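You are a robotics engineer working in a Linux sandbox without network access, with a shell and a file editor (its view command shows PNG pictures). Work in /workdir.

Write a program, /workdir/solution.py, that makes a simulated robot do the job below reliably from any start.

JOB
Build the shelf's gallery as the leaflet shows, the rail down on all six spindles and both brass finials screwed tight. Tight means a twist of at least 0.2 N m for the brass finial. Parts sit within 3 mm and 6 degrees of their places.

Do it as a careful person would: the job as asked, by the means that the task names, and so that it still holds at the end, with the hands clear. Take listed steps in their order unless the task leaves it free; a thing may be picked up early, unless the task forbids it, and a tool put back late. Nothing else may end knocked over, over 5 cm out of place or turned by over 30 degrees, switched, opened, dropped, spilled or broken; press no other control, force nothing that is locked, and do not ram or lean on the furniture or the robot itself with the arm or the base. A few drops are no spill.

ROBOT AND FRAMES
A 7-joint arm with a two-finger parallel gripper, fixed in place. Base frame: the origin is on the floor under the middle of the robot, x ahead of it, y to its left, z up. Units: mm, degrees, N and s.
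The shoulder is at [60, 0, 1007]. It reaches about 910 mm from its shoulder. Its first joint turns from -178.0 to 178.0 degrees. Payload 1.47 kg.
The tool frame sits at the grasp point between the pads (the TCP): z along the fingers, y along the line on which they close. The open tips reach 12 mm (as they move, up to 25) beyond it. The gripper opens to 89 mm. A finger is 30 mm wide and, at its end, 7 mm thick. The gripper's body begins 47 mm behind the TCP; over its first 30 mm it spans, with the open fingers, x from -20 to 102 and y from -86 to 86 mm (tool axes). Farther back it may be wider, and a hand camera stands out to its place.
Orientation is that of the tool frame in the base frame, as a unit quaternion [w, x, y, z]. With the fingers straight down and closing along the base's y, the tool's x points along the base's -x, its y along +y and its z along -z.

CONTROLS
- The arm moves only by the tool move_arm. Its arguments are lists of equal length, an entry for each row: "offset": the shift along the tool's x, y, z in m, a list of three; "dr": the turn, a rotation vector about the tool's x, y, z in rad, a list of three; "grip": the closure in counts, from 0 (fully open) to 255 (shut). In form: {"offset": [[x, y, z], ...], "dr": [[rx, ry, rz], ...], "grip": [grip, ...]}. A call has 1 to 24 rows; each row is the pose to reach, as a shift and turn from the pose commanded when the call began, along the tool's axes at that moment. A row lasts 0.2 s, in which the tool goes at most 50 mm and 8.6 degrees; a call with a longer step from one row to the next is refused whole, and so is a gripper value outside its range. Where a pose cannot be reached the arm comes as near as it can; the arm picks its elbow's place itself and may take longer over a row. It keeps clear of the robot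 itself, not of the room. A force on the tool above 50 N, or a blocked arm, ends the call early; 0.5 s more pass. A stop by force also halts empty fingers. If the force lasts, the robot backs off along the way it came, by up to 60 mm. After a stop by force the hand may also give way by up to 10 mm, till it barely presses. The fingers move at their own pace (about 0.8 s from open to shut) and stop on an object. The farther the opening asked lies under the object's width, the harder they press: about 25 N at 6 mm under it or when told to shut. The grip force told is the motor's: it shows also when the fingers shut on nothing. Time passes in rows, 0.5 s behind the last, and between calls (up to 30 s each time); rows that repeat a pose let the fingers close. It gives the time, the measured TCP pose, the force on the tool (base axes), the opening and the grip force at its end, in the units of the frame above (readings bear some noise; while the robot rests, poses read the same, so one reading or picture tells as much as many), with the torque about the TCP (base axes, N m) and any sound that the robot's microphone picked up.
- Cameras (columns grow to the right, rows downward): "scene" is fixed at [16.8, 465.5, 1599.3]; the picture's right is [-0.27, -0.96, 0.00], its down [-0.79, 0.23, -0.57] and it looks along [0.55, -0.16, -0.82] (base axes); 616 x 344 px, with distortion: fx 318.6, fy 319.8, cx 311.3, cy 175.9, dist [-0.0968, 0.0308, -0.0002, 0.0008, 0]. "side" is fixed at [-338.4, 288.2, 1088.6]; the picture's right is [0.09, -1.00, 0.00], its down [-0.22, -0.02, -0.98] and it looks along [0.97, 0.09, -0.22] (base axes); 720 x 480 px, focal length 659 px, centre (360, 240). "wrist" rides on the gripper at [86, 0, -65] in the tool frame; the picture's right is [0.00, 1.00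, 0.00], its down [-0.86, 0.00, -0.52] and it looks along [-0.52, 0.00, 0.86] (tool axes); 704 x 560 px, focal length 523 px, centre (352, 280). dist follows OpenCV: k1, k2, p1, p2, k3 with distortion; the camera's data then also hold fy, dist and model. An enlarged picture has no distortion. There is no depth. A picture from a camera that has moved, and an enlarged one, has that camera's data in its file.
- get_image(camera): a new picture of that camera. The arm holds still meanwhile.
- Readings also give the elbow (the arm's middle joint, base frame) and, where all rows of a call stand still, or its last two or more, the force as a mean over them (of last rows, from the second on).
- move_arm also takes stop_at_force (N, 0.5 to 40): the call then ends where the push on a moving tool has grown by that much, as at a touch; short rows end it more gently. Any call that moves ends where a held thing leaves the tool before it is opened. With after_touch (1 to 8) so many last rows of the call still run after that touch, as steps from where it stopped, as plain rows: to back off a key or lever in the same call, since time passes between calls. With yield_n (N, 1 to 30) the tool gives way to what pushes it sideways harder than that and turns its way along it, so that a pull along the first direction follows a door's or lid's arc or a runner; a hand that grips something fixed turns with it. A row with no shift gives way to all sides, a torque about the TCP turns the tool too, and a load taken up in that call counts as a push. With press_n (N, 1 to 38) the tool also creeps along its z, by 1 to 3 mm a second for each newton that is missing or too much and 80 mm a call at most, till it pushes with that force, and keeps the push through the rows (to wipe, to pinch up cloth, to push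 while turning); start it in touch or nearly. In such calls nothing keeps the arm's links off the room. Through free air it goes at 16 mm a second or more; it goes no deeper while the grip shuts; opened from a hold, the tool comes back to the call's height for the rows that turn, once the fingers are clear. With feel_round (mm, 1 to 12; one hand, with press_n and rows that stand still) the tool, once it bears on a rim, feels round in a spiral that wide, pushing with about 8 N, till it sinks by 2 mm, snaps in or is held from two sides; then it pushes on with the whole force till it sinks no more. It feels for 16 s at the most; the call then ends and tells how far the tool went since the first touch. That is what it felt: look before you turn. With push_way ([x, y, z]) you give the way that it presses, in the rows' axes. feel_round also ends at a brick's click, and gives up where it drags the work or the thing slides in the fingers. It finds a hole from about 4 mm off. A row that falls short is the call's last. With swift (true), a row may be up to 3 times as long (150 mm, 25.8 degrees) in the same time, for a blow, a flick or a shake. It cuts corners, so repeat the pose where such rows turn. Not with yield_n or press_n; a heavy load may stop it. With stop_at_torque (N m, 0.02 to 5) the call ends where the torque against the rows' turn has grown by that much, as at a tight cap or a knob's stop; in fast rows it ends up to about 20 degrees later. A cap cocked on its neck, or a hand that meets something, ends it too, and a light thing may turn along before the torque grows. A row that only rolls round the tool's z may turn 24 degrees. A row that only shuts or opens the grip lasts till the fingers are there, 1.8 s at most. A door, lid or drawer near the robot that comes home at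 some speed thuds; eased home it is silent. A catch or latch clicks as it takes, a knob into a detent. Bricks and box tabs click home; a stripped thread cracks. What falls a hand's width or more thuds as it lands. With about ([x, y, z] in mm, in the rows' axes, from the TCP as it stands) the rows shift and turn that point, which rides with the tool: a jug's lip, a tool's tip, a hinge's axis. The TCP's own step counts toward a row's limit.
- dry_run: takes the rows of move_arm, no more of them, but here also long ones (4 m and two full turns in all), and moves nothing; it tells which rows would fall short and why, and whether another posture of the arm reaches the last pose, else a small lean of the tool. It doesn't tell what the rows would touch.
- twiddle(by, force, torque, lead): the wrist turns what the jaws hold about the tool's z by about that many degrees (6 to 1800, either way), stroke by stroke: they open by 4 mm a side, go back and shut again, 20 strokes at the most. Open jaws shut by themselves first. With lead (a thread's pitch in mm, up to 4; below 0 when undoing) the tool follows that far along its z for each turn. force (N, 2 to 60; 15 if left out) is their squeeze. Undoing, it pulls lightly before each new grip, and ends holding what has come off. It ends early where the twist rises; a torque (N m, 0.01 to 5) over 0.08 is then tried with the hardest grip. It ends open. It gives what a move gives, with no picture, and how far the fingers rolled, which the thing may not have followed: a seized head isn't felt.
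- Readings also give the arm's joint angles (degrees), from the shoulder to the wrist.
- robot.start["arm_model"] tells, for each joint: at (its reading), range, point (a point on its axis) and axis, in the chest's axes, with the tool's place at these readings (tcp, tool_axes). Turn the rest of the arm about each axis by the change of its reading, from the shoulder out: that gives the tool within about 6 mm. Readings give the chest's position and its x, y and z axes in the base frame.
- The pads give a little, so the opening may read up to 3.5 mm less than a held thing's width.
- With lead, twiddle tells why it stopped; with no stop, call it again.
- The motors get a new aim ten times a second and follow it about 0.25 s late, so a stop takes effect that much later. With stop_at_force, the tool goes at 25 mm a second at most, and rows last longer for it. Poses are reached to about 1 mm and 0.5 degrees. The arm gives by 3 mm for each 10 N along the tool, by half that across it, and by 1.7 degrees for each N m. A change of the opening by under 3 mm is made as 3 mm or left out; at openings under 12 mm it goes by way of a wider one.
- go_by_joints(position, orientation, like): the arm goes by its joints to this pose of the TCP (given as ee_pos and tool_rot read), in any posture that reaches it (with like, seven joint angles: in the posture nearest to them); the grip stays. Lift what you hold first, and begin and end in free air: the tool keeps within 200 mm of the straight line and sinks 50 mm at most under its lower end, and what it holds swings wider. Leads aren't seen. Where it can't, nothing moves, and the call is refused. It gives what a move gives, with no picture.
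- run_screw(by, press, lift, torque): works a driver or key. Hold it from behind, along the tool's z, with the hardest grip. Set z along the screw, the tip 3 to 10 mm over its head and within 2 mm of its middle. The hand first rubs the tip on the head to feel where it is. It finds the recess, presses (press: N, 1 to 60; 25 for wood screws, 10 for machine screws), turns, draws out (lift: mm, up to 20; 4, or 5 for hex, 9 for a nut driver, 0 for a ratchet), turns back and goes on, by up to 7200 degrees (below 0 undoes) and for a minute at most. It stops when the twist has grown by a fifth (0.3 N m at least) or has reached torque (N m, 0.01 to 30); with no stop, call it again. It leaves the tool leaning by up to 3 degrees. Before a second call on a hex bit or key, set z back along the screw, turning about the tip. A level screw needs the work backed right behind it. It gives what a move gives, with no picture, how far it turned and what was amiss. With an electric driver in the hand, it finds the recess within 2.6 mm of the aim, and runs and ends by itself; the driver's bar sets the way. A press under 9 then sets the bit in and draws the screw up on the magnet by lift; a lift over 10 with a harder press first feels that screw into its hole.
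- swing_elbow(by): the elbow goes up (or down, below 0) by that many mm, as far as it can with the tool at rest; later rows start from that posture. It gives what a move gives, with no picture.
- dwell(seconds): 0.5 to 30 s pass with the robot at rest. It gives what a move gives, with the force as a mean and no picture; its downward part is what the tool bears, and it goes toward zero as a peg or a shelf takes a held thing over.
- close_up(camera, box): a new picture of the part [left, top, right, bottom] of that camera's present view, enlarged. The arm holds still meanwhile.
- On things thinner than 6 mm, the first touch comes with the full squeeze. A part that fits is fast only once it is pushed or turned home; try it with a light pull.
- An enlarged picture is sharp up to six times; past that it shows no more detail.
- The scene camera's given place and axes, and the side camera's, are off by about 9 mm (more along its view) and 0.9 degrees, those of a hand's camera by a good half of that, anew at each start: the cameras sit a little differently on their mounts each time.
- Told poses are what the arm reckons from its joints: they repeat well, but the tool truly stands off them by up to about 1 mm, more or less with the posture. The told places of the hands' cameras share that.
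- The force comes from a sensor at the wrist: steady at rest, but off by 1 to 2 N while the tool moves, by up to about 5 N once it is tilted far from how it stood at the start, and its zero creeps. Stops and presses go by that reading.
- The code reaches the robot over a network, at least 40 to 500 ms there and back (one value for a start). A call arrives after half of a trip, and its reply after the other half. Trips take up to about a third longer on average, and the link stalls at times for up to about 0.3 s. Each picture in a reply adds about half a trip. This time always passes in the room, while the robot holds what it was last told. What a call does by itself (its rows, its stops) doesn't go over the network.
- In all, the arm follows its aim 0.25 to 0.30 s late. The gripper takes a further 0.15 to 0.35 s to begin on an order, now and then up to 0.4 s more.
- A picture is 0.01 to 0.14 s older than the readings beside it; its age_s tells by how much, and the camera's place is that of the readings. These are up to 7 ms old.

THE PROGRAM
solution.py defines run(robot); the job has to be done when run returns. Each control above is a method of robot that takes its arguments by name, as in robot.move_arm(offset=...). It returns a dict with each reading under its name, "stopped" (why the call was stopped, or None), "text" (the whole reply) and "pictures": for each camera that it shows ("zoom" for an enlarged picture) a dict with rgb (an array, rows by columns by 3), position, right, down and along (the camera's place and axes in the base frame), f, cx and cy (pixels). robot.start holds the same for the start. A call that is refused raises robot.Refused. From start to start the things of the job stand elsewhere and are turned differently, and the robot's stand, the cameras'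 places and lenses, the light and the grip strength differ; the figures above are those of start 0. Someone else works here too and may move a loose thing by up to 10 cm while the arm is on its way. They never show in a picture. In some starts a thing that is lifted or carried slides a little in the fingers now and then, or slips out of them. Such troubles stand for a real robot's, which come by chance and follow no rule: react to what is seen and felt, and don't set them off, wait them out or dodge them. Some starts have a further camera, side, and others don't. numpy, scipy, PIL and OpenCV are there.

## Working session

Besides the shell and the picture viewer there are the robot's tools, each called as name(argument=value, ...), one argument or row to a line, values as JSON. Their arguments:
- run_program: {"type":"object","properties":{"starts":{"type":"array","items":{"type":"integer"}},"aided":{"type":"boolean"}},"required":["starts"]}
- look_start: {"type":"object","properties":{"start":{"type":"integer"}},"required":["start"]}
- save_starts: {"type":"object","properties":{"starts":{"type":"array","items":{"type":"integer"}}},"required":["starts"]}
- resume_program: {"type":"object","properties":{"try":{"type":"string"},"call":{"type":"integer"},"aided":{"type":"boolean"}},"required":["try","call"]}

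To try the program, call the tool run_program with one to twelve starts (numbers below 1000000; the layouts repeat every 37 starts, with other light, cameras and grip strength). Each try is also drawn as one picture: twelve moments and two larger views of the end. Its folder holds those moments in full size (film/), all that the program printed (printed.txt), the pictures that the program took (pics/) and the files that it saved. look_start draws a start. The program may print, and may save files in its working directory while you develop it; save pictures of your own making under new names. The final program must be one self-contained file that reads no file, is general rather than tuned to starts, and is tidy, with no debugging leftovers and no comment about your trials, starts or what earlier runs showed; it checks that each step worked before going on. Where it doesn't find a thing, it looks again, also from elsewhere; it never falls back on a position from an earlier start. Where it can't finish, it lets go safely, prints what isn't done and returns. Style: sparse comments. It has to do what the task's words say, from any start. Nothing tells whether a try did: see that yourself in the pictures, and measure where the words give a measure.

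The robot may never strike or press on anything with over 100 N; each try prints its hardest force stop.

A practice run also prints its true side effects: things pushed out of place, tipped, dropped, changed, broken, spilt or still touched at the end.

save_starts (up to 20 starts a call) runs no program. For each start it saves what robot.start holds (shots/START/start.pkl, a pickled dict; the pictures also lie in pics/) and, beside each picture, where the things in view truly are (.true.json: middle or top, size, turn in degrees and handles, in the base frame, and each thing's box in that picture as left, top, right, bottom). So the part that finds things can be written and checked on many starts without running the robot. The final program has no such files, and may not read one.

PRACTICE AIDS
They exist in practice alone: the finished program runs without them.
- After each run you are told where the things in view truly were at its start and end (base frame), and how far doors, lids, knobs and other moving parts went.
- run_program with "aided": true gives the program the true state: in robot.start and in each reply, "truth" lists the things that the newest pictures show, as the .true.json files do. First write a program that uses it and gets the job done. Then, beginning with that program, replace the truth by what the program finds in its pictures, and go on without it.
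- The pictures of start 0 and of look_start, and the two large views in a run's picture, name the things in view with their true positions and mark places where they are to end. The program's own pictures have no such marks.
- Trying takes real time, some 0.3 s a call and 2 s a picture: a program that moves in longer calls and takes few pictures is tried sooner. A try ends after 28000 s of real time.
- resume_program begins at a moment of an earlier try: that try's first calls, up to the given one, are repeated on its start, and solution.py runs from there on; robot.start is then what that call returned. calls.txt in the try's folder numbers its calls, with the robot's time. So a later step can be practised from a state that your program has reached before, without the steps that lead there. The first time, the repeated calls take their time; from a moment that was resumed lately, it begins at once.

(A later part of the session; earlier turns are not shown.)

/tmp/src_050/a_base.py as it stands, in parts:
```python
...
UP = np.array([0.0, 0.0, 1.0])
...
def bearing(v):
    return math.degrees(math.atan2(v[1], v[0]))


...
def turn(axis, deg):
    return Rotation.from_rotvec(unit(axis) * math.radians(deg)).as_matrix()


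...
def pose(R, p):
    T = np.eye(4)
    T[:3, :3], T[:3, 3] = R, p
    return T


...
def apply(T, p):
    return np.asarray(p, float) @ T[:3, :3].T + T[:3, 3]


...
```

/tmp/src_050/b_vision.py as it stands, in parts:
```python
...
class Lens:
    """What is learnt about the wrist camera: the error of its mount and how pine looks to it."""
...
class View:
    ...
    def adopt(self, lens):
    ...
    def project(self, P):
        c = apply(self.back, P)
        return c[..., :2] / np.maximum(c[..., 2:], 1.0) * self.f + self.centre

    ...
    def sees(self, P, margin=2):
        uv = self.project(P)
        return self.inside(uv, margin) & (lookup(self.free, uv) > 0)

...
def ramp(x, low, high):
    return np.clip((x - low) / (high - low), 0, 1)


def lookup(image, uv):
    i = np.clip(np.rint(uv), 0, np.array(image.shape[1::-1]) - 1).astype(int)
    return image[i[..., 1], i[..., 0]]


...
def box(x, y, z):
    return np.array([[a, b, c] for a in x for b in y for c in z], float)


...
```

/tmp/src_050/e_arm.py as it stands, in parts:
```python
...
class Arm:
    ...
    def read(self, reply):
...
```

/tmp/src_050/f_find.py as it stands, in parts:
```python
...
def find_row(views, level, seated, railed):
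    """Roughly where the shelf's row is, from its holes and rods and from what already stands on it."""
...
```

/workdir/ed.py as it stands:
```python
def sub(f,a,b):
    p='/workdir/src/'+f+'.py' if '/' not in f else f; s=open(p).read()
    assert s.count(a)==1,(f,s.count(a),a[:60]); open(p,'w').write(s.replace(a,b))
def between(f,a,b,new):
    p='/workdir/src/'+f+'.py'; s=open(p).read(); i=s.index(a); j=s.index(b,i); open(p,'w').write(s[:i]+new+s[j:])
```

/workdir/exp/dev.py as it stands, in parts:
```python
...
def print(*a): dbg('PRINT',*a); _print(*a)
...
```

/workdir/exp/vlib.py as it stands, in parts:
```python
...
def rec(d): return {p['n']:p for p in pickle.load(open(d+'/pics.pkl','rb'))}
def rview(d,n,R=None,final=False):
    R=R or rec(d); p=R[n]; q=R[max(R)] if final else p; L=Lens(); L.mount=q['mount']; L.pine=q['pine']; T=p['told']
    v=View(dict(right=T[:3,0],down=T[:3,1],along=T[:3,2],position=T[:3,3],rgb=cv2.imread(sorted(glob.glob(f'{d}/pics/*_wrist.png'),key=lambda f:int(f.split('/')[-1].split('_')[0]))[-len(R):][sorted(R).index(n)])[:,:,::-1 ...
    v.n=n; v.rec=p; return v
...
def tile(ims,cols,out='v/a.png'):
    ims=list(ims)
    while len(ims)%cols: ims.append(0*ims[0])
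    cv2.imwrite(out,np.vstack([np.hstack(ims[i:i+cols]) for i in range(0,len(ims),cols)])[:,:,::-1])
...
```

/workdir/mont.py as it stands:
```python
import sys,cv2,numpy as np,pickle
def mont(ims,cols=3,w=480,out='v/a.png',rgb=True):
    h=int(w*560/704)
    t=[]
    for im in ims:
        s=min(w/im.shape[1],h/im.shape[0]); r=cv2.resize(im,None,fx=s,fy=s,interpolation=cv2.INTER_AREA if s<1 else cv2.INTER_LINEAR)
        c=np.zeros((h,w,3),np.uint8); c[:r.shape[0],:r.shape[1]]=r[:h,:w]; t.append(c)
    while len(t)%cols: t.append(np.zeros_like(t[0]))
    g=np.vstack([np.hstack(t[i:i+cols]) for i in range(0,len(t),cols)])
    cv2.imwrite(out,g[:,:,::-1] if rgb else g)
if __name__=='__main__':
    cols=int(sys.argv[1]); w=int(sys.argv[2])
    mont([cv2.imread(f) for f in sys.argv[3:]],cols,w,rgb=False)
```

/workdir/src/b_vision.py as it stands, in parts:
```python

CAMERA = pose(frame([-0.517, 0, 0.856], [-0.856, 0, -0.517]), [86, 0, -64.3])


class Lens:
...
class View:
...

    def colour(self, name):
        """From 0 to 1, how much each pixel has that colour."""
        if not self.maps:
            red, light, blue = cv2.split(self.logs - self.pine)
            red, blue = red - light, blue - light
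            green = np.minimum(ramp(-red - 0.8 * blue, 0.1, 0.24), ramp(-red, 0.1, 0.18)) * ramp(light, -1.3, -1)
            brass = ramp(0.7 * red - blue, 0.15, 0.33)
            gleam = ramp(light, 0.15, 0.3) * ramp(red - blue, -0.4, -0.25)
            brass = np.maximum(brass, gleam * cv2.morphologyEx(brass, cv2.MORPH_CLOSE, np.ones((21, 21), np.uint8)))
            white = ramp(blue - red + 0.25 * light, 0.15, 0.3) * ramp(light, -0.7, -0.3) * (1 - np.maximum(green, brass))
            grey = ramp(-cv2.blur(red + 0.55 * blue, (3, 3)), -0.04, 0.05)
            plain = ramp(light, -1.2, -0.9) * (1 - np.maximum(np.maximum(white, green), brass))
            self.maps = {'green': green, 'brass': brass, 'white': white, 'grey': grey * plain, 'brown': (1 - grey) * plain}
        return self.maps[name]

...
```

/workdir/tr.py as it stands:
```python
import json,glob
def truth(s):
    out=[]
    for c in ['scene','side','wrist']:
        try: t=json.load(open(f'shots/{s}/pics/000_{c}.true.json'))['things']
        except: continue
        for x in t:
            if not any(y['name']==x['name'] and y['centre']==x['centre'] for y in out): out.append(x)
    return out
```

```bash
cd /workdir && cat src/g_scene.py && cat exp/vlib.py
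```

```text
class Scene:
    """Where the things are, kept up to date from wrist pictures, and how far the gallery is built."""

    def __init__(self, arm):
        self.arm, self.space = arm, arm.space
        self.shelf = self.rail = self.leaflet = self.top = None
        self.parts, self.boards, self.doubts = [], [], []
        self.surveys = 0
        self.seated, self.capped, self.railed = set(), set(), False

    def slot(self, k, height=0):
        return self.shelf @ pose(np.eye(3), SLOTS[k] + height * UP)

    def place_of(self, k):
        """Where the middle of the spindle or post of a slot belongs."""
        return self.slot(k, -ROW[k].foot)

    def rail_place(self):
        return shifted(self.shelf, (RAIL_LEVEL + RAIL[:, 2].max()) * UP)

    def finial_place(self, k):
        return self.slot(k, RAIL_LEVEL + np.ptp(RAIL[:, 2]) - FINIAL.foot)

    def doubted(self, part):
        return any(norm(flat(part.centre - P)) < 30 for P in self.doubts)

    def lacks(self):
        """Whether something that is still needed has not been found."""
        needed = [ROW[k] for k in range(len(ROW)) if k not in self.seated] + [FINIAL] * (2 - len(self.capped))
        found = [part.kind for part in self.parts if not self.doubted(part)]
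        return any(found.count(kind) < needed.count(kind) for kind in needed) or (self.rail is None and not self.railed)

    def fixtures(self):
        """Name, pose and shape of all but the loose turned parts; a shape is a box's corners or a kind."""
        out = [('shelf', self.shelf, SHELF)] + [(('rod', k), self.slot(k), ROD) for k in (0, 7)]
        out += [(('seated', k), self.place_of(k), ROW[k]) for k in self.seated]
        out += [(('finial', k), self.finial_place(k), FINIAL) for k in self.capped]
        if self.railed or self.rail is not None:
            out.append(('rail', self.rail_place() if self.railed else self.rail, RAIL))
        if self.leaflet is not None:
            out += [('leaflet', self.leaflet, LEAFLET), ('sheet', self.leaflet @ SHEET_LEAN, SHEET)]
        for i, (corners, T) in enumerate(self.boards):
            blocks = BARS if corners is RAIL_BOARD else [HOLDER + p for p in HOLDERS]
            out += [(('board', i, j), T, block) for j, block in enumerate([corners] + blocks)]
        return out

    def furnish(self):
        things = self.fixtures() + [(part, part.pose, part.kind) for part in self.parts]
        self.space.solids = {name: Solid(T, shape.points if isinstance(shape, Kind) else shape) for name, T, shape in things}

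    def sweep(self, middle, stations):
        """Pictures from high up, wherever the arm can go; a station is a radius and a bearing from middle."""
        views = []
        for radius, offset in stations:
            P = flat(self.arm.model.shoulder) + radius * heading(middle + offset) + self.space.table * UP
            if self.top is None or within(self.top, P) > -40:
                with suppress(Trouble):
                    self.arm.travel(self.arm.aimed(P, 450, middle + offset, 35 if radius > 600 else 25))
                views.append(self.arm.look())
        return views

    def overview(self, wide=False):
        stations = [(490, d) for d in (-38, -13, 13, 38)] + [(690, d) for d in (46, 23, 0, -23, -46)]
        if wide:
            stations = ([(530, d) for d in (-65, -45, -25, 0, 25, 45, 65)] + [(730, d) for d in (68, 52, 36, 18, -18, -36, -52, -68)]
                        + [(400, d) for d in (-40, 0, 40)])
        aside = (0, 5, -5, 9, -9)[self.surveys % 5]
        self.surveys += 1
        return self.sweep(bearing(self.shelf[:3, 3] - self.arm.model.shoulder) + aside, stations)

    def begin(self):
        """Finds the shelf, learns the camera's mount and the table's height on it, and finds the rest."""
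        arm, lens = self.arm, self.arm.lens
        camera = arm.robot.start['pictures']['scene']
        eye, ray = np.array(camera['position']), np.array(camera['along'])
        middle = bearing(eye + ray * (self.space.table - eye[2]) / ray[2] - arm.model.shoulder)
        arm.rise(320)
        views = []
        for station in [(radius, d) for radius in (530, 690) for d in (10, -10, 30, -30, 50, -50, 75, -75)]:
            views += self.sweep(middle, [station])
            self.shelf, score = find_row(views, self.space.table + SHELF_HEIGHT, (), False)
            if score > 0.8:
                break
        else:
            raise Trouble('the shelf is nowhere to be seen')
        wide = self.overview()
        self.shelf, _ = find_row(wide, self.shelf[2, 3], (), False)
        strip = apply(self.shelf, box(range(-160, 161, 8), (-14, 14), [0]))
        lens.pine = np.median(np.vstack([lookup(v.logs, v.project(strip))[v.sees(strip)] for v in wide]), 0)
        for view in wide:
            view.adopt(lens)
        self.leaflet = find_leaflet(Plan(wide, self.space.table), self.space.table, self.shelf)
        self.furnish()
        close = []
        out = bearing(self.shelf[:3, 1] * np.sign(self.shelf[:3, 1] @ (self.shelf[:3, 3] - arm.model.shoulder)))
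        for x, swing, tilt in ((0, -90, 0), (-100, 0, 0), (0, 0, 35), (100, 0, 0), (0, 90, 0)):
            arm.travel(arm.aimed(self.shelf[:3, 3] + x * heading(out + 90), 270, out + swing, tilt))
            close.append(arm.look())
        mount, row, error = calibrate(close, self.shelf)
        if error > 1.2:
            raise Trouble('the pictures of the shelf do not agree')
        lens.mount = mount
        self.space.table = row[2, 3] - SHELF_HEIGHT
        for view in wide + close:
            view.adopt(lens)
        self.shelf = max((slid(row, [0, 0, 0, deg]) for deg in (0, 180)), key=lambda T: fit_block(close, T, SHELF, 'pine', (2, 1))[1])
        self.top = find_table(Plan(wide, self.space.table), self.space.table)
        self.take_stock(wide)

    def survey(self, wide=False):
        """Looks over the whole table again."""
        views = self.overview(wide)
        share = self.track_shelf(views)
        if share < 0.45:
            before = self.shelf
            row, _ = find_row(views, self.space.table + SHELF_HEIGHT, self.seated, self.railed)
            self.shelf = row if row[:3, 0] @ before[:3, 0] > 0 else slid(row, [0, 0, 0, 180])
            self.furnish()
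            if self.track_shelf(views) <= share:
                self.shelf = before
                self.furnish()
                if not share:
                    raise Trouble('the shelf is not to be found')
        self.audit(views)
        self.take_stock(views)

    def take_stock(self, views):
        table = self.space.table
        plan = Plan(views, table)
        self.leaflet = find_leaflet(plan, table, self.shelf)
        taken = plan.cover(self.shelf, SHELF) | (1 - plan.cover(np.eye(4), np.column_stack([self.top, np.zeros(4)])))
        if self.leaflet is not None:
            taken |= plan.cover(self.leaflet, LEAFLET * [1.3, 2, 1])
        self.rail = None
        if not self.railed:
            rough = max((plan.match(rail_pattern(plan, z), z, range(180)) for z in table + np.array([10, 28, 95])), key=lambda m: m[1])
            rail, share = fit_rail(views, rough[0])
            self.rail = rail if rough[1] > 0.5 and share > 0.5 else None
        self.boards = find_boards(plan, table, taken, 0 * taken if self.rail is None else plan.cover(self.rail, RAIL * [1, 1.3, 1]))
        self.find_loose(views)
        self.boards = [(corners, T if corners is RAIL_BOARD else self.board_way(views, T)) for corners, T in self.boards]
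        self.furnish()

    def board_way(self, views, T):
        """A spindle board's pose, turned so that its holders are where spindles stand or holes show."""
        def signs(T):
            holes = apply(T, HOLDERS)
            standing = sum(any(norm(flat(p.centre - P)) < 8 and p.kind.pegged for p in self.parts) for P in holes)
            dark = [lookup(cv2.dilate(v.spots(v.scale(P)), np.ones((7, 7))), v.project(P)) for v in views for P in holes if v.sees(P)]
            return standing + 3 * np.mean(dark or [0])
        return max((T, slid(T, [0, 0, 0, 180])), key=signs)

    def find_loose(self, views):
        """Renews the loose parts that the pictures cover."""
        known = [(T, shape.rough if isinstance(shape, Kind) else [shape]) for name, T, shape in self.fixtures()
                 if name != 'shelf' and name[0] != 'board']
        found = [part for part in find_parts(views, known, self.shelf, self.top)
                 if norm(flat(part.centre - self.arm.model.shoulder)) < 890]

        def same(a, b):
            return norm(a.centre - b.centre) < 18 and a.kind.tint == b.kind.tint

        def covered(part):
            points, itself = apply(part.pose, part.kind.points[::9]), [p for p in self.parts if same(p, part)]
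            return sum(v.sees(points).all() and self.space.hidden(v.eye, points, itself).mean() < 0.3 for v in views) >= 2

        def merit(part, old):
            return fit_part(views, part, (1.2,), (1, 1, 1, 3, 3), self.space, [old])[1] - part.unrest

        def gone(part):
            if any(norm(part.centre - T[:3, 3]) < 10 for T, _ in known):
                return True
            if any(same(part, new) and (covered(new) or merit(new, part) > merit(part, part) + 0.1) for new in found):
                return True
            return covered(part) and not any(self.showing([view], part, (2, 1.2), (1, 1, 1, 3, 3)) for view in views)

        kept = [old for old in self.parts if not gone(old)]
        self.parts = kept + [new for new in found if not any(same(old, new) for old in kept)
                             and (len(views) > 4 or any(same(old, new) for old in self.parts) or covered(new))]
        self.furnish()

    def shelf_contour(self, view, T):
        """The shelf's top with its free holes and rods; once the rail is on, what stands under it as well."""
        free = [SLOTS[k] for k in range(1, 7) if k not in self.seated]
        contour = [(*outline(view, T, [SHELF[1::2]], 5), 'pine'), hole_contour(view, T, free, HOLE_RADIUS)]
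        for k in {0, 7} - self.capped:
            foot = RAIL_LEVEL + 13 if self.railed else RAIL_LEVEL if k in self.seated else 0
            points, normals = outline(view, T, [p + SLOTS[k] for p in ROD.pieces], 2)
            contour.append((points[points[:, 2] > foot + 1], normals[points[:, 2] > foot + 1], 'brass'))
        contour = visible(view, T, contour, self.space, ['shelf', ('rod', 0), ('rod', 7)])
        for k, kind in enumerate(ROW if self.railed else ()):
            part = (*outline(view, T, [p + SLOTS[k] - kind.foot * UP for p in kind.rough], 4), kind.tint)
            contour += visible(view, T, [part], self.space, ['shelf', ('rod', k), ('seated', k)])
        return contour

    def track_shelf(self, views):
        """Refines the shelf's pose and returns the share of its edges that show; 0 if it isn't near where it was."""
        start = pose(self.shelf[:3, :3], [*self.shelf[:2, 3], self.space.table + SHELF_HEIGHT])
        best, most, bar = None, 0, 0.3
        for along in (0, 5, -5, 12, -12, 19, -19):
            far = abs(along) > 5
            if far and most > 0.5:
                break
            T, share = fit(lambda x: slid(start, x + [along, 0, 0, 0]), (3, 3, 0.5, 0.7), views, self.shelf_contour, (4, 2, 1, 0.7))
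            if share > bar + 0.12 * far:
                best, most, bar = T, share, share + 0.04
        if most:
            self.shelf = best
            self.furnish()
        return most

    def dragged(self, k, P):
        """Takes in that an end of the shelf has been dragged till its rod is under P."""
        x, y, _ = apply(inv(self.slot(k)), P)
        self.shelf = slid(self.shelf, [x, y / 2, 0, math.degrees(y / 2 / SLOTS[k, 0])])
        self.furnish()

    def showing(self, views, part, reaches, spreads, skip=()):
        """A part as its edges and its colour show near its pose, or None."""
        seen, share = fit_part(views, part, reaches, spreads, self.space, skip)
        kind = part.kind
        core = apply(seen.pose, kind.points[np.abs(kind.points[:, 2]) < kind.head][::5] * 0.6)
        colours = [lookup(v.colour(kind.tint), v.project(core))[v.sees(core) & ~self.space.hidden(v.eye, core, [part, *skip])] for v in views]
        # In shade a colour fades, but a clear outline makes up for that.
        return seen if share > 0.4 and np.mean(np.concatenate(colours + [[0]])) > (0.1 if share > 0.55 else 0.4) else None

    def standing(self, views, kind, place, skip):
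        """How high over a place a part of that kind stands upright, or None."""
        part = self.showing(views, Part(kind, place), (4, 2, 1, 0.6), (1.5, 1.5, 4, 4, 4), skip)
        if part and norm(flat(part.centre - place[:3, 3])) < 5 and angle(part.axis, UP) < 6:
            return part.centre[2] - place[2, 3]

    def is_seated(self, views, k):
        height = self.standing(views, ROW[k], self.place_of(k), [('seated', k), ('rod', k)])
        return height is not None and abs(height) < 4.5

    def finial_height(self, views, k):
        """How far the finial on a rod stands above the rail, or None."""
        height = self.standing(views, FINIAL, shifted(self.finial_place(k), 2 * UP), [('finial', k), ('rod', k), 'rail'])
        return None if height is None else height + 2

    def audit(self, views):
        """Takes from the pictures how far the gallery is built."""
        covered = bool(self.capped)
        if len(self.seated) == len(ROW) and not covered:
            rail, share = fit(lambda x: nudged(self.rail_place(), x), (2, 1, 5, 3, 1.5, 0.3), views,
                              lambda view, T: visible(view, T, rail_contour(view, T)[:2]), (6, 3, 1.5, 0.7))
            covered = share > 0.5
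            self.railed = covered and (apply(rail, RAIL) - apply(self.rail_place(), RAIL))[:, 2].max() < 3
        if not covered:
            self.railed = False
            self.seated = {k for k in range(len(ROW)) if self.is_seated(views, k)}
        self.furnish()
        if self.railed:
            self.capped = {k for k in (0, 7) if self.finial_height(views, k) is not None}
            self.furnish()

    def check_gallery(self):
        """Audits the gallery from close by, and returns the pictures."""
        views = []
        for x in sorted((-115, 115), key=lambda x: norm(apply(self.shelf, [x, 0, 0]) - self.arm.pose[:3, 3])):
            for side in (1, -1) if not views else (-1, 1):
                points = apply(self.shelf, box(x + np.linspace(-75, 75, 4), [0], [45]))
                self.arm.travel(self.arm.viewpoint(points, 280, list(self.space.solids), side=UP + side * self.shelf[:3, 1]))
                views.append(self.arm.look())
        if not self.track_shelf(views):
            raise Trouble('the shelf is not where it was')
        self.audit(views)
        return views

    def close_views(self, points, distance, skip, count=2):
        views = []
        for _ in range(count):
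            self.arm.travel(self.arm.viewpoint(points, distance, skip, [v.eye for v in views]))
            views.append(self.arm.look())
        return views

    def inspect(self, part):
        """The part as it shows from close by, with what stands round it."""
        views = self.close_views(apply(part.pose, part.kind.points[::15]), 220, [part])
        self.find_loose(views)
        near = [p for p in self.parts if p.kind is part.kind and norm(p.centre - part.centre) < 45]
        if not near:
            self.doubts.append(part.centre)
            raise Trouble('the %s is not where it was' % part.kind.name)
        part = min(near, key=lambda p: norm(p.centre - part.centre))
        part.pose = fit_part(views, part, (1.5, 0.8, 0.5), space=self.space)[0].pose
        if angle(part.axis, UP) < 6:
            part.pose = pose(np.eye(3), part.centre)
        self.furnish()
        return part

    def inspect_rail(self):
        """Measures the rail from above and from both sides, and turns its z away from its blind holes."""
        if self.rail is None:
            raise Trouble('the rail is nowhere to be seen')
        views = []
        near = min((-130, 130), key=lambda x: norm(apply(self.rail, [x, 0, 0]) - self.arm.pose[:3, 3]))
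        for x, side in ((near, 0.6), (near, -0.9), (0, 0), (-near, -0.6), (-near, 0.9)):
            points = apply(self.rail, box(x + np.linspace(-60, 60, 7), [0], [0]))
            self.arm.travel(self.arm.viewpoint(points, 260, ['rail'], side=UP + side * np.cross(UP, self.rail[:3, 0])))
            views.append(self.arm.look())
        rail, share = fit_rail(views, self.rail, self.space)
        if share < 0.6 or norm(rail[:3, 3] - self.rail[:3, 3]) > 15:
            raise Trouble('the rail is not where it was')
        darkness = {1: [], -1: []}
        for view in views:
            spots = cv2.dilate(view.spots(view.scale(rail[:3, 3])), np.ones((5, 5)))
            for side in darkness:
                for P in apply(rail, SLOTS[1:-1] + [0, 0, side * 6.5]):
                    if angle(view.eye - P, side * rail[:3, 2]) < 65 and view.sees(P, 8) and not self.space.hidden(view.eye, P[None], ['rail'])[0]:
                        darkness[side].append(lookup(spots, view.project(P)))
        side = max(darkness, key=lambda s: len(darkness[s]))
        if len(darkness[side]) < 3:
            raise Trouble('the faces of the rail do not show')
        holed = np.median(darkness[side]) > 0.12
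        self.rail = nudged(rail, [0, 0, 0, 180]) if holed == (side > 0) else rail
        self.furnish()
import glob,pickle,sys,time
for f in sorted(glob.glob('/workdir/src/[a-y]_*.py')): exec(compile(open(f).read(),f,'exec'))
sys.path.insert(0,'/workdir')
from mont import mont
np.set_printoptions(suppress=True,precision=2,linewidth=170)
def draw(view,T,cont,im=None):
    im=view.rgb.copy() if im is None else im
    for pts,nr,_ in cont:
        for u,n in zip(view.project(apply(T,pts)),nr):
            cv2.line(im,tuple((u*16).astype(int)),tuple(((u+3*n)*16).astype(int)),(255,0,255),1,cv2.LINE_AA,4)
    return im
def mkview(p,lens):
    T=p['told']
    v=View(dict(right=T[:3,0],down=T[:3,1],along=T[:3,2],position=T[:3,3],rgb=cv2.imdecode(p['jpg'],1),f=p['f'],cx=p['centre'][0]+.5,cy=p['centre'][1]+.5),lens,p['opening'])
    v.tag=p['tag']; return v
def load(d,tag=None,lens=None): return [mkview(p,lens or Lens()) for p in pickle.load(open(d+'/pics.pkl','rb')) if tag is None or p['tag'].startswith(tag)]
def ba_lens(s):
    M,S=pickle.load(open('/workdir/exp/ba.pkl','rb'))[s]; L=Lens(); L.mount=M
    P=apply(S,box(range(-160,161,20),(20,50,80),[0]))
    L.pine=np.median(np.vstack([lookup(v.logs,v.project(P[v.sees(P)])) for v in load(SETS[s],'holes',L)]),0); return L,S
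from tr import truth
SETS={s:f'/workdir/runs/010_start{s}' for s in (1,4,16,20,26,35,7,23,36,19)}; SETS.update({s:f'/workdir/runs/009_start{s}' for s in (12,29)})
def true_row(s):
    b=[x for x in truth(s) if 'pine' in x['name']][0]
    S=pose(turn(UP,b['yaw']),b['centre'][:2]+[762]); return S@pose(np.eye(3),[0,-35,0])
def rec(d): return {p['n']:p for p in pickle.load(open(d+'/pics.pkl','rb'))}
def rview(d,n,R=None,final=False):
    R=R or rec(d); p=R[n]; q=R[max(R)] if final else p; L=Lens(); L.mount=q['mount']; L.pine=q['pine']; T=p['told']
    v=View(dict(right=T[:3,0],down=T[:3,1],along=T[:3,2],position=T[:3,3],rgb=cv2.imread(sorted(glob.glob(f'{d}/pics/*_wrist.png'),key=lambda f:int(f.split('/')[-1].split('_')[0]))[-len(R):][sorted(R).index(n)])[:,:,::-1].copy(),f=p['f'],cx=p['centre'][0]+.5,cy=p['centre'][1]+.5),L,p['opening'])
    v.n=n; v.rec=p; return v
KINDS={k.name:k for k in (WHITE,GREEN,POST,FINIAL)}
class FakeRobot:
    def __init__(s,n): s.start=pickle.load(open(f'/workdir/shots/{n}/start.pkl','rb'))
def rscene(d,n):
    p=rec(d)[n]; arm=Arm(FakeRobot(0),Space(p['table'])); sc=Scene(arm); arm.lens.mount=p['mount']; arm.lens.pine=p['pine']; arm.q=p['q']; arm.aim=arm.pose=p['told']@inv(CAMERA); arm.opening=p['opening']
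    sc.shelf,sc.seated,sc.rail,sc.railed,sc.capped,sc.leaflet,sc.top=(p[k] for k in 'shelf seated rail railed capped leaflet top'.split())
    sc.parts=[Part(KINDS[k],T) for k,T in p['parts']]; sc.boards=[(RAIL_BOARD if r else SPINDLE_BOARD,T) for r,T in p['boards']]; sc.furnish(); return sc
def crop(v,P,r=45,im=None,out=360):
    im=v.rgb if im is None else im; c=v.project(P); k=out/(2*r*v.scale(P))
    return cv2.warpAffine(im,np.array([[k,0,out/2-k*c[0]],[0,k,out/2-k*c[1]]]),(out,out),flags=cv2.INTER_CUBIC)
def tile(ims,cols,out='v/a.png'):
    ims=list(ims)
    while len(ims)%cols: ims.append(0*ims[0])
    cv2.imwrite(out,np.vstack([np.hstack(ims[i:i+cols]) for i in range(0,len(ims),cols)])[:,:,::-1])
def grey3(a): return (np.dstack([a]*3)*255).astype(np.uint8)
```

```bash
cd /workdir && ./lg 050_start98 | head -40; cat > /tmp/a.py <<'E'
exec(open('exp/vlib.py').read())
d='runs/050_start98'; R=rec(d); ns=sorted(R)[:16]
vs=[rview(d,n,R) for n in ns]
tile([cv2.resize(v.rgb,(352,280),interpolation=cv2.INTER_AREA) for v in vs],4)
for v in vs: print(v.n, np.percentile(v.rgb,[5,50,95]), (v.rgb.min(2)>248).mean())
E
python3 /tmp/a.py; cat exp/stock.py
```

```text
#23 dwell  {'seconds': 0.5} p [ 373.2  511.6 1085.1] F [-0.3  0.3  0.3] w 88.8 
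PRINT looking again: the shelf is nowhere to be seen
> put_away
#57 dwell  {'seconds': 0.5} p [ 372.9  511.7 1085.2] F [-0.3  0.   0. ] w 88.8 
#62 dwell  {'seconds': 0.5} p [ 179.7  589.3 1085. ] F [-0.3  0.1 -0.1] w 88.8 
PRINT looking again: the shelf is nowhere to be seen
> put_away
#76 dwell  {'seconds': 0.5} p [ 321.6  428.1 1095.3] F [-0.1  0.2  0.1] w 88.8 
#95 dwell  {'seconds': 0.5} p [ 659.4  -17.1 1085.3] F [0.5 0.3 0. ] w 88.8 
PRINT looking again: the shelf is nowhere to be seen
> put_away
#129 dwell  {'seconds': 0.5} p [ 659.5  -17.4 1085.2] F [0.7 0.2 0.2] w 88.8 
#134 dwell  {'seconds': 0.5} p [ 617.8 -221.2 1085.3] F [ 0.9 -0.3  0.2] w 88.8 
PRINT looking again: the shelf is nowhere to be seen
> put_away
#146 dwell  {'seconds': 0.5} p [ 321.7  427.7 1095.7] F [ 0.3 -0.4  0. ] w 88.8 
#165 dwell  {'seconds': 0.5} p [ 660.9  -17.6 1085. ] F [ 0.7 -0.2 -0.2] w 88.8 
#170 dwell  {'seconds': 0.5} p [ 619.7 -221.1 1084.8] F [ 0.7 -0.3 -0.1] w 88.8 
PRINT looking again: the shelf is nowhere to be seen
> put_away
#196 dwell  {'seconds': 0.5} p [ 628.2  191.7 1085.1] F [ 0.4 -0.1 -0.2] w 88.8 
#199 dwell  {'seconds': 0.5} p [ 372.7  512.9 1084.9] F [ 0.1  0.1 -0.4] w 88.8 
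#204 dwell  {'seconds': 0.5} p [ 180.1  589.6 1084.4] F [0.1 0.1 0.1] w 88.8 
PRINT looking again: the shelf is nowhere to be seen
> put_away
#232 dwell  {'seconds': 0.5} p [ 628.8  188.2 1085. ] F [ 0.3 -0.3 -0.1] w 88.8 
#237 dwell  {'seconds': 0.5} p [ 659.6  -17.5 1084.9] F [ 0.5 -0.4 -0.3] w 88.8 
PRINT looking again: the shelf is nowhere to be seen
> put_away
#253 dwell  {'seconds': 0.5} p [ 321.3  427.7 1095.5] F [ 0.4  0.  -0.2] w 88.8 
#272 dwell  {'seconds': 0.5} p [ 660.4  -17.5 1085.1] F [ 0.5 -0.2  0.2] w 88.8 
#277 dwell  {'seconds': 0.5} p [ 619.1 -221.8 1085. ] F [ 0.9 -0.6  0.1] w 88.8 
PRINT looking again: the shelf is nowhere to be seen
> put_away
#307 dwell  {'seconds': 0.5} p [ 659.7  -17.6 1085.2] F [ 0.3 -0.6 -0.4] w 88.8 
PRINT looking again: the shelf is nowhere to be seen
> put_away
#341 dwell  {'seconds': 0.5} p [ 659.2  -15.8 1084.7] F [-0.1 -0.6  0. ] w 88.8 
#346 dwell  {'seconds': 0.5} p [ 618.4 -218.1 1085.1] F [ 0.4 -0.8  0.1] w 88.8 
PRINT looking again: the shelf is nowhere to be seen
3 [ 83. 212. 255.] 0.07555042613636363
5 [ 82. 199. 255.] 0.09450588474025974
7 [ 78. 206. 255.] 0.046697443181818184
9 [ 68. 151. 255.] 0.034159395292207795
11 [ 63. 162. 254.] 0.014805702110389611
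13 [ 70. 140. 254.] 0.019838169642857142
15 [ 69. 145. 255.] 0.013712459415584416
17 [ 74. 144. 227.] 0.01338778409090909
19 [ 79. 173. 255.] 0.1498249797077922
21 [ 90. 188. 255.] 0.09016081574675325
24 [106. 228. 255.] 0.11169084821428571
26 [ 95. 178. 255.] 0.025352577110389612
28 [101. 211. 255.] 0.027906858766233767
30 [ 90. 153. 255.] 0.03463118912337662
32 [ 81. 156. 255.] 0.017309253246753246
34 [ 91. 161. 251.] 0.011944500811688312
# re-run the first survey offline on recorded runs and compare with the truth
exec(open('exp/vlib.py').read())
def first(d):
    R=rec(d); ns=sorted(R); k=[i for i,n in enumerate(ns) if R[n]['top'] is not None][0]
    p=R[ns[k]]; tr={}
    for n in ns[:k]:
        for t in R[n]['truth'] or []: tr.setdefault((t['name'],round(t['centre'][0]/20),round(t['centre'][1]/20)),t)
    return R,ns[k-14:k-5],ns[k],list(tr.values())
def compare(parts,boards,top,tr):
    out=[]; used=set()
    for t in tr:
        c=np.array(t['centre'])
        if 'board' in t['name'] and 'pine' not in t['name']:
            e=min([norm((T[:3,3]-c)[:2]) for _,T in boards],default=999)
            if e>6: out.append('%s off %.0f'%(t['name'],e))
        elif any(k in t['name'] for k in ('spindle','post','finial')):
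            m=[p for p in parts if norm(p.centre-c)<8 and p.kind.name.split()[-1] in t['name']]
            used|={id(p) for p in m}
            if not m: out.append('MISS %s %s'%(t['name'],c))
    return 'top %s '%np.linalg.norm(np.diff(top,axis=0),axis=1)[:2].round()+'; '.join(out+['EXTRA %s %s'%(p.kind.name,p.centre.round()) for p in parts if id(p) not in used])
if __name__=='__main__':
  for d in [x for a in sys.argv[2:] for x in sorted(glob.glob('runs/'+a))]:
    try: R,ns,n,tr=first(d)
    except IndexError: print(d,'no survey'); continue
    sc=rscene(d,n)
    if sys.argv[1]!='rec':
        V=[rview(d,m,R,True) for m in ns]; sc.top=find_table(Plan(V,sc.space.table),sc.space.table)
        if sys.argv[1]=='all': sc.parts=[]
        else: sc.find_loose=lambda v:None
        sc.take_stock(V)
    print(d[5:],compare(sc.parts,sc.boards,sc.top,tr),flush=True)
```

View /workdir/v/a.png

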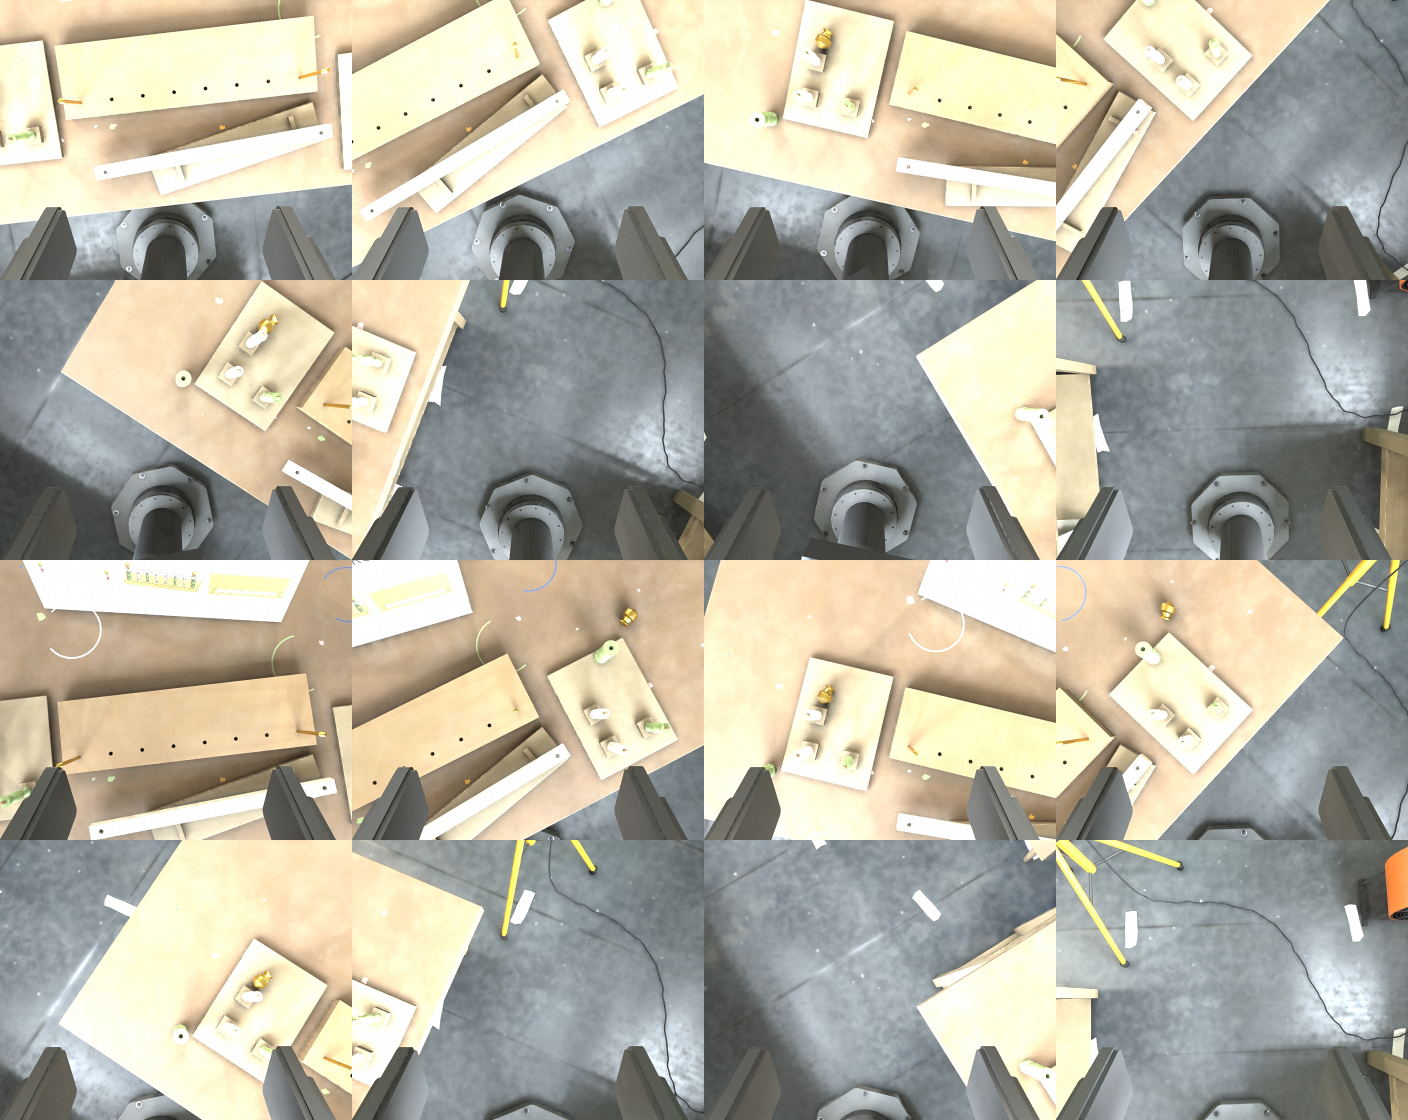

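```bash
cd /workdir && cat > /tmp/a.py <<'E'
exec(open('exp/vlib.py').read())
d='runs/050_start98'; R=rec(d); ns=sorted(R)[:16]
vs=[rview(d,n,R) for n in ns]
sh=pose(turn(UP,135),[537,347,762])
def show(name,px):
    print(name)
    for lo in range(90,256,12):
        m=(px[:,2]>=lo)&(px[:,2]<lo+12)
        if m.sum()>20: print('  ',lo,m.sum(),np.median(px[m],0), np.round(np.median(np.log(px[m]+12.)-np.log(px[m][:,1:2]+12.),0),3))
for side in (1,-1):
  P=apply(sh,box(range(-160,161,3),side*np.arange(12,60,3),[0]))
  show('side %d'%side,np.vstack([lookup(v.rgb,v.project(P))[v.sees(P)] for v in vs]))
out=[]
for dd in sorted(glob.glob('runs/04[5-9]_*')+glob.glob('runs/050_*')):
    try: R=rec(dd)
    except Exception: continue
    p=R[max(R)]; out.append((np.exp(p['pine'])-12).round().tolist()+[dd[5:]])
for o in sorted(out): print(o)
E
python3 /tmp/a.py
```

```text
side 1
   90 740 [140. 121.  97.] [ 0.14  0.   -0.2 ]
   102 1008 [150. 131. 107.] [ 0.13  0.   -0.18]
   114 1016 [168. 146. 120.] [ 0.13  0.   -0.19]
   126 1344 [183. 160. 131.] [ 0.13  0.   -0.18]
   138 626 [195. 171. 141.] [ 0.12  0.   -0.17]
   150 307 [219. 192. 156.] [ 0.13  0.   -0.2 ]
   162 325 [238. 208. 168.] [ 0.12  0.   -0.2 ]
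   174 316 [252. 225. 179.] [ 0.11  0.   -0.21]
   186 424 [255. 245. 192.] [ 0.04  0.   -0.23]
   198 618 [255. 254. 205.] [ 0.   0.  -0.2]
   210 593 [255. 255. 214.] [ 0.    0.   -0.16]
   222 459 [255. 255. 228.] [ 0.   0.  -0.1]
   234 229 [255. 255. 237.] [ 0.    0.   -0.07]
side -1
   150 538 [232. 202. 159.] [ 0.13  0.   -0.23]
   162 1451 [242. 211. 167.] [ 0.12  0.   -0.22]
   174 773 [253. 225. 178.] [ 0.11  0.   -0.22]
   186 663 [255. 247. 193.] [ 0.03  0.   -0.23]
   198 1663 [255. 255. 204.] [ 0.    0.   -0.21]
   210 1817 [255. 255. 216.] [ 0.    0.   -0.15]
   222 1202 [255. 255. 226.] [ 0.    0.   -0.12]
   234 393 [255. 255. 237.] [ 0.    0.   -0.07]
[110.0, 91.0, 73.0, '047_start81']
[110.0, 97.0, 79.0, '050_start99']
[119.0, 97.0, 70.0, '045_start65']
[120.0, 96.0, 68.0, '046_start74']
[120.0, 98.0, 70.0, '046_start59']
[120.0, 99.0, 70.0, '045_start59']
[121.0, 96.0, 72.0, '050_start96']
[125.0, 102.0, 76.0, '050_start95']
[125.0, 107.0, 89.0, '047_start89']
[126.0, 99.0, 72.0, '050_start90']
[126.0, 105.0, 77.0, '046_start72']
[130.0, 105.0, 77.0, '047_start84']
[131.0, 112.0, 86.0, '045_start63']
[132.0, 114.0, 84.0, '047_start82']
[136.0, 113.0, 86.0, '047_start76']
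[138.0, 112.0, 86.0, '046_start80']
[138.0, 114.0, 87.0, '046_start76']
[138.0, 116.0, 86.0, '046_start79']
[138.0, 116.0, 87.0, '047_start88']
[139.0, 116.0, 88.0, '046_start77']
[141.0, 115.0, 89.0, '046_start75']
[141.0, 120.0, 91.0, '050_start97']
[142.0, 112.0, 81.0, '047_start70']
[142.0, 127.0, 100.0, '047_start87']
[143.0, 113.0, 81.0, '046_start70']
[143.0, 117.0, 88.0, '050_start91']
[144.0, 113.0, 82.0, '045_start70']
[144.0, 120.0, 90.0, '045_start67']
[144.0, 120.0, 90.0, '047_start67']
[144.0, 126.0, 101.0, '045_start61']
[145.0, 114.0, 83.0, '050_start70']
[148.0, 128.0, 98.0, '050_start93']
[150.0, 118.0, 83.0, '045_start62']
[153.0, 131.0, 103.0, '045_start64']
[154.0, 120.0, 84.0, '046_start62']
[155.0, 130.0, 98.0, '049_start79']
[155.0, 130.0, 98.0, '049_start85']
[155.0, 130.0, 98.0, '050_start98']
[165.0, 128.0, 91.0, '045_start60']
[167.0, 142.0, 104.0, '047_start73']
[168.0, 140.0, 105.0, '047_start85']
[169.0, 136.0, 100.0, '047_start83']
[169.0, 136.0, 100.0, '048_start83']
[169.0, 137.0, 102.0, '050_start83']
[169.0, 145.0, 110.0, '045_start68']
[172.0, 149.0, 115.0, '045_start69']
[173.0, 146.0, 105.0, '046_start29']
[174.0, 150.0, 110.0, '050_start94']
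[177.0, 145.0, 106.0, '045_start71']
[179.0, 150.0, 112.0, '050_start92']
[208.0, 171.0, 127.0, '046_start78']
```

```bash
cd /workdir && cp -r src /tmp/src_051a && PYTHONPATH=. python3 - <<'E'
from ed import *
sub('b_vision','''            red, light, blue = cv2.split(self.logs - self.pine)
            red, blue = red - light, blue - light
''','''            red, light, blue = self.tones()
''')
sub('b_vision','''    def colour(self, name):
''','''    def tones(self):
        """Redness, lightness and blueness against pine; a burnt-out channel goes on as in pine, unless all are burnt out."""
        red, light, blue = cv2.split(self.logs - self.pine)
        burnt = ramp(self.logs, BURNT - 0.015, BURNT + 0.01) * ramp(-self.logs[..., 2:], -BURNT, 0.06 - BURNT)
        light = light + burnt[..., 1] * np.maximum(blue - light, 0)
        red, blue = red - light, blue - light
        return red + burnt[..., 0] * np.maximum(-0.65 * np.maximum(blue, 0) - red, 0), light, blue

    def colour(self, name):
''')
sub('b_vision','''[86, 0, -64.3])
''','''[86, 0, -64.3])
BURNT = math.log(250 + 12)
''')
sub('g_scene','''        lens.pine = np.median(np.vstack([lookup(v.logs, v.project(strip))[v.sees(strip)] for v in wide]), 0)
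''','''        pine = np.vstack([lens.pine] + [lookup(v.logs, v.project(strip))[v.sees(strip)] for v in wide])
        lens.pine = np.median(pine[pine.max(1) < BURNT], 0)
''')
E
cat > /tmp/a.py <<'E'
exec(open('exp/vlib.py').read())
d='runs/050_start98'; R=rec(d); ns=sorted(R)[:16]
vs=[rview(d,n,R) for n in ns]
for k in range(1,17,2): T,s=find_row(vs[:k],762,(),False); print(k,T[:3,3],bearing(T[:3,0]),s)
def cm(v):
    im=np.zeros(v.rgb.shape)
    for t,c in (('white',(255,255,255)),('green',(0,255,0)),('brass',(255,200,0)),('grey',(90,90,140)),('brown',(110,50,30))): im+=v.colour(t)[...,None]*c
    return np.clip(im,0,255).astype(np.uint8)
sel=[vs[i] for i in (0,1,2,8,9,10)]
ims=[cm(v) for v in sel]
L=Lens(); L.pine=np.log(np.array([225,196,157.],np.float32)+12)
for v in sel: v.adopt(L)
ims+=[cm(v) for v in sel]
tile([cv2.resize(i,(469,373),interpolation=cv2.INTER_AREA) for i in ims],3)
E
python3 /tmp/a.py
```

```text
1 [536.89 347.94 762.  ] 134.999999999865 0.5571317672729492
3 [537.5  348.67 762.  ] 134.999999999865 0.592265248298645
5 [537.18 347.94 762.  ] 134.999999999865 0.5992431640625
7 [537.38 348.56 762.  ] 134.999999999865 0.596919059753418
9 [537.45 346.22 762.  ] 134.999999999865 0.6430081725120544
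11 [536.64 346.81 762.  ] 134.999999999865 0.6340081691741943
13 [538.16 347.47 762.  ] 134.999999999865 0.6244940757751465
15 [537.19 347.47 762.  ] 134.999999999865 0.6271896958351135
```

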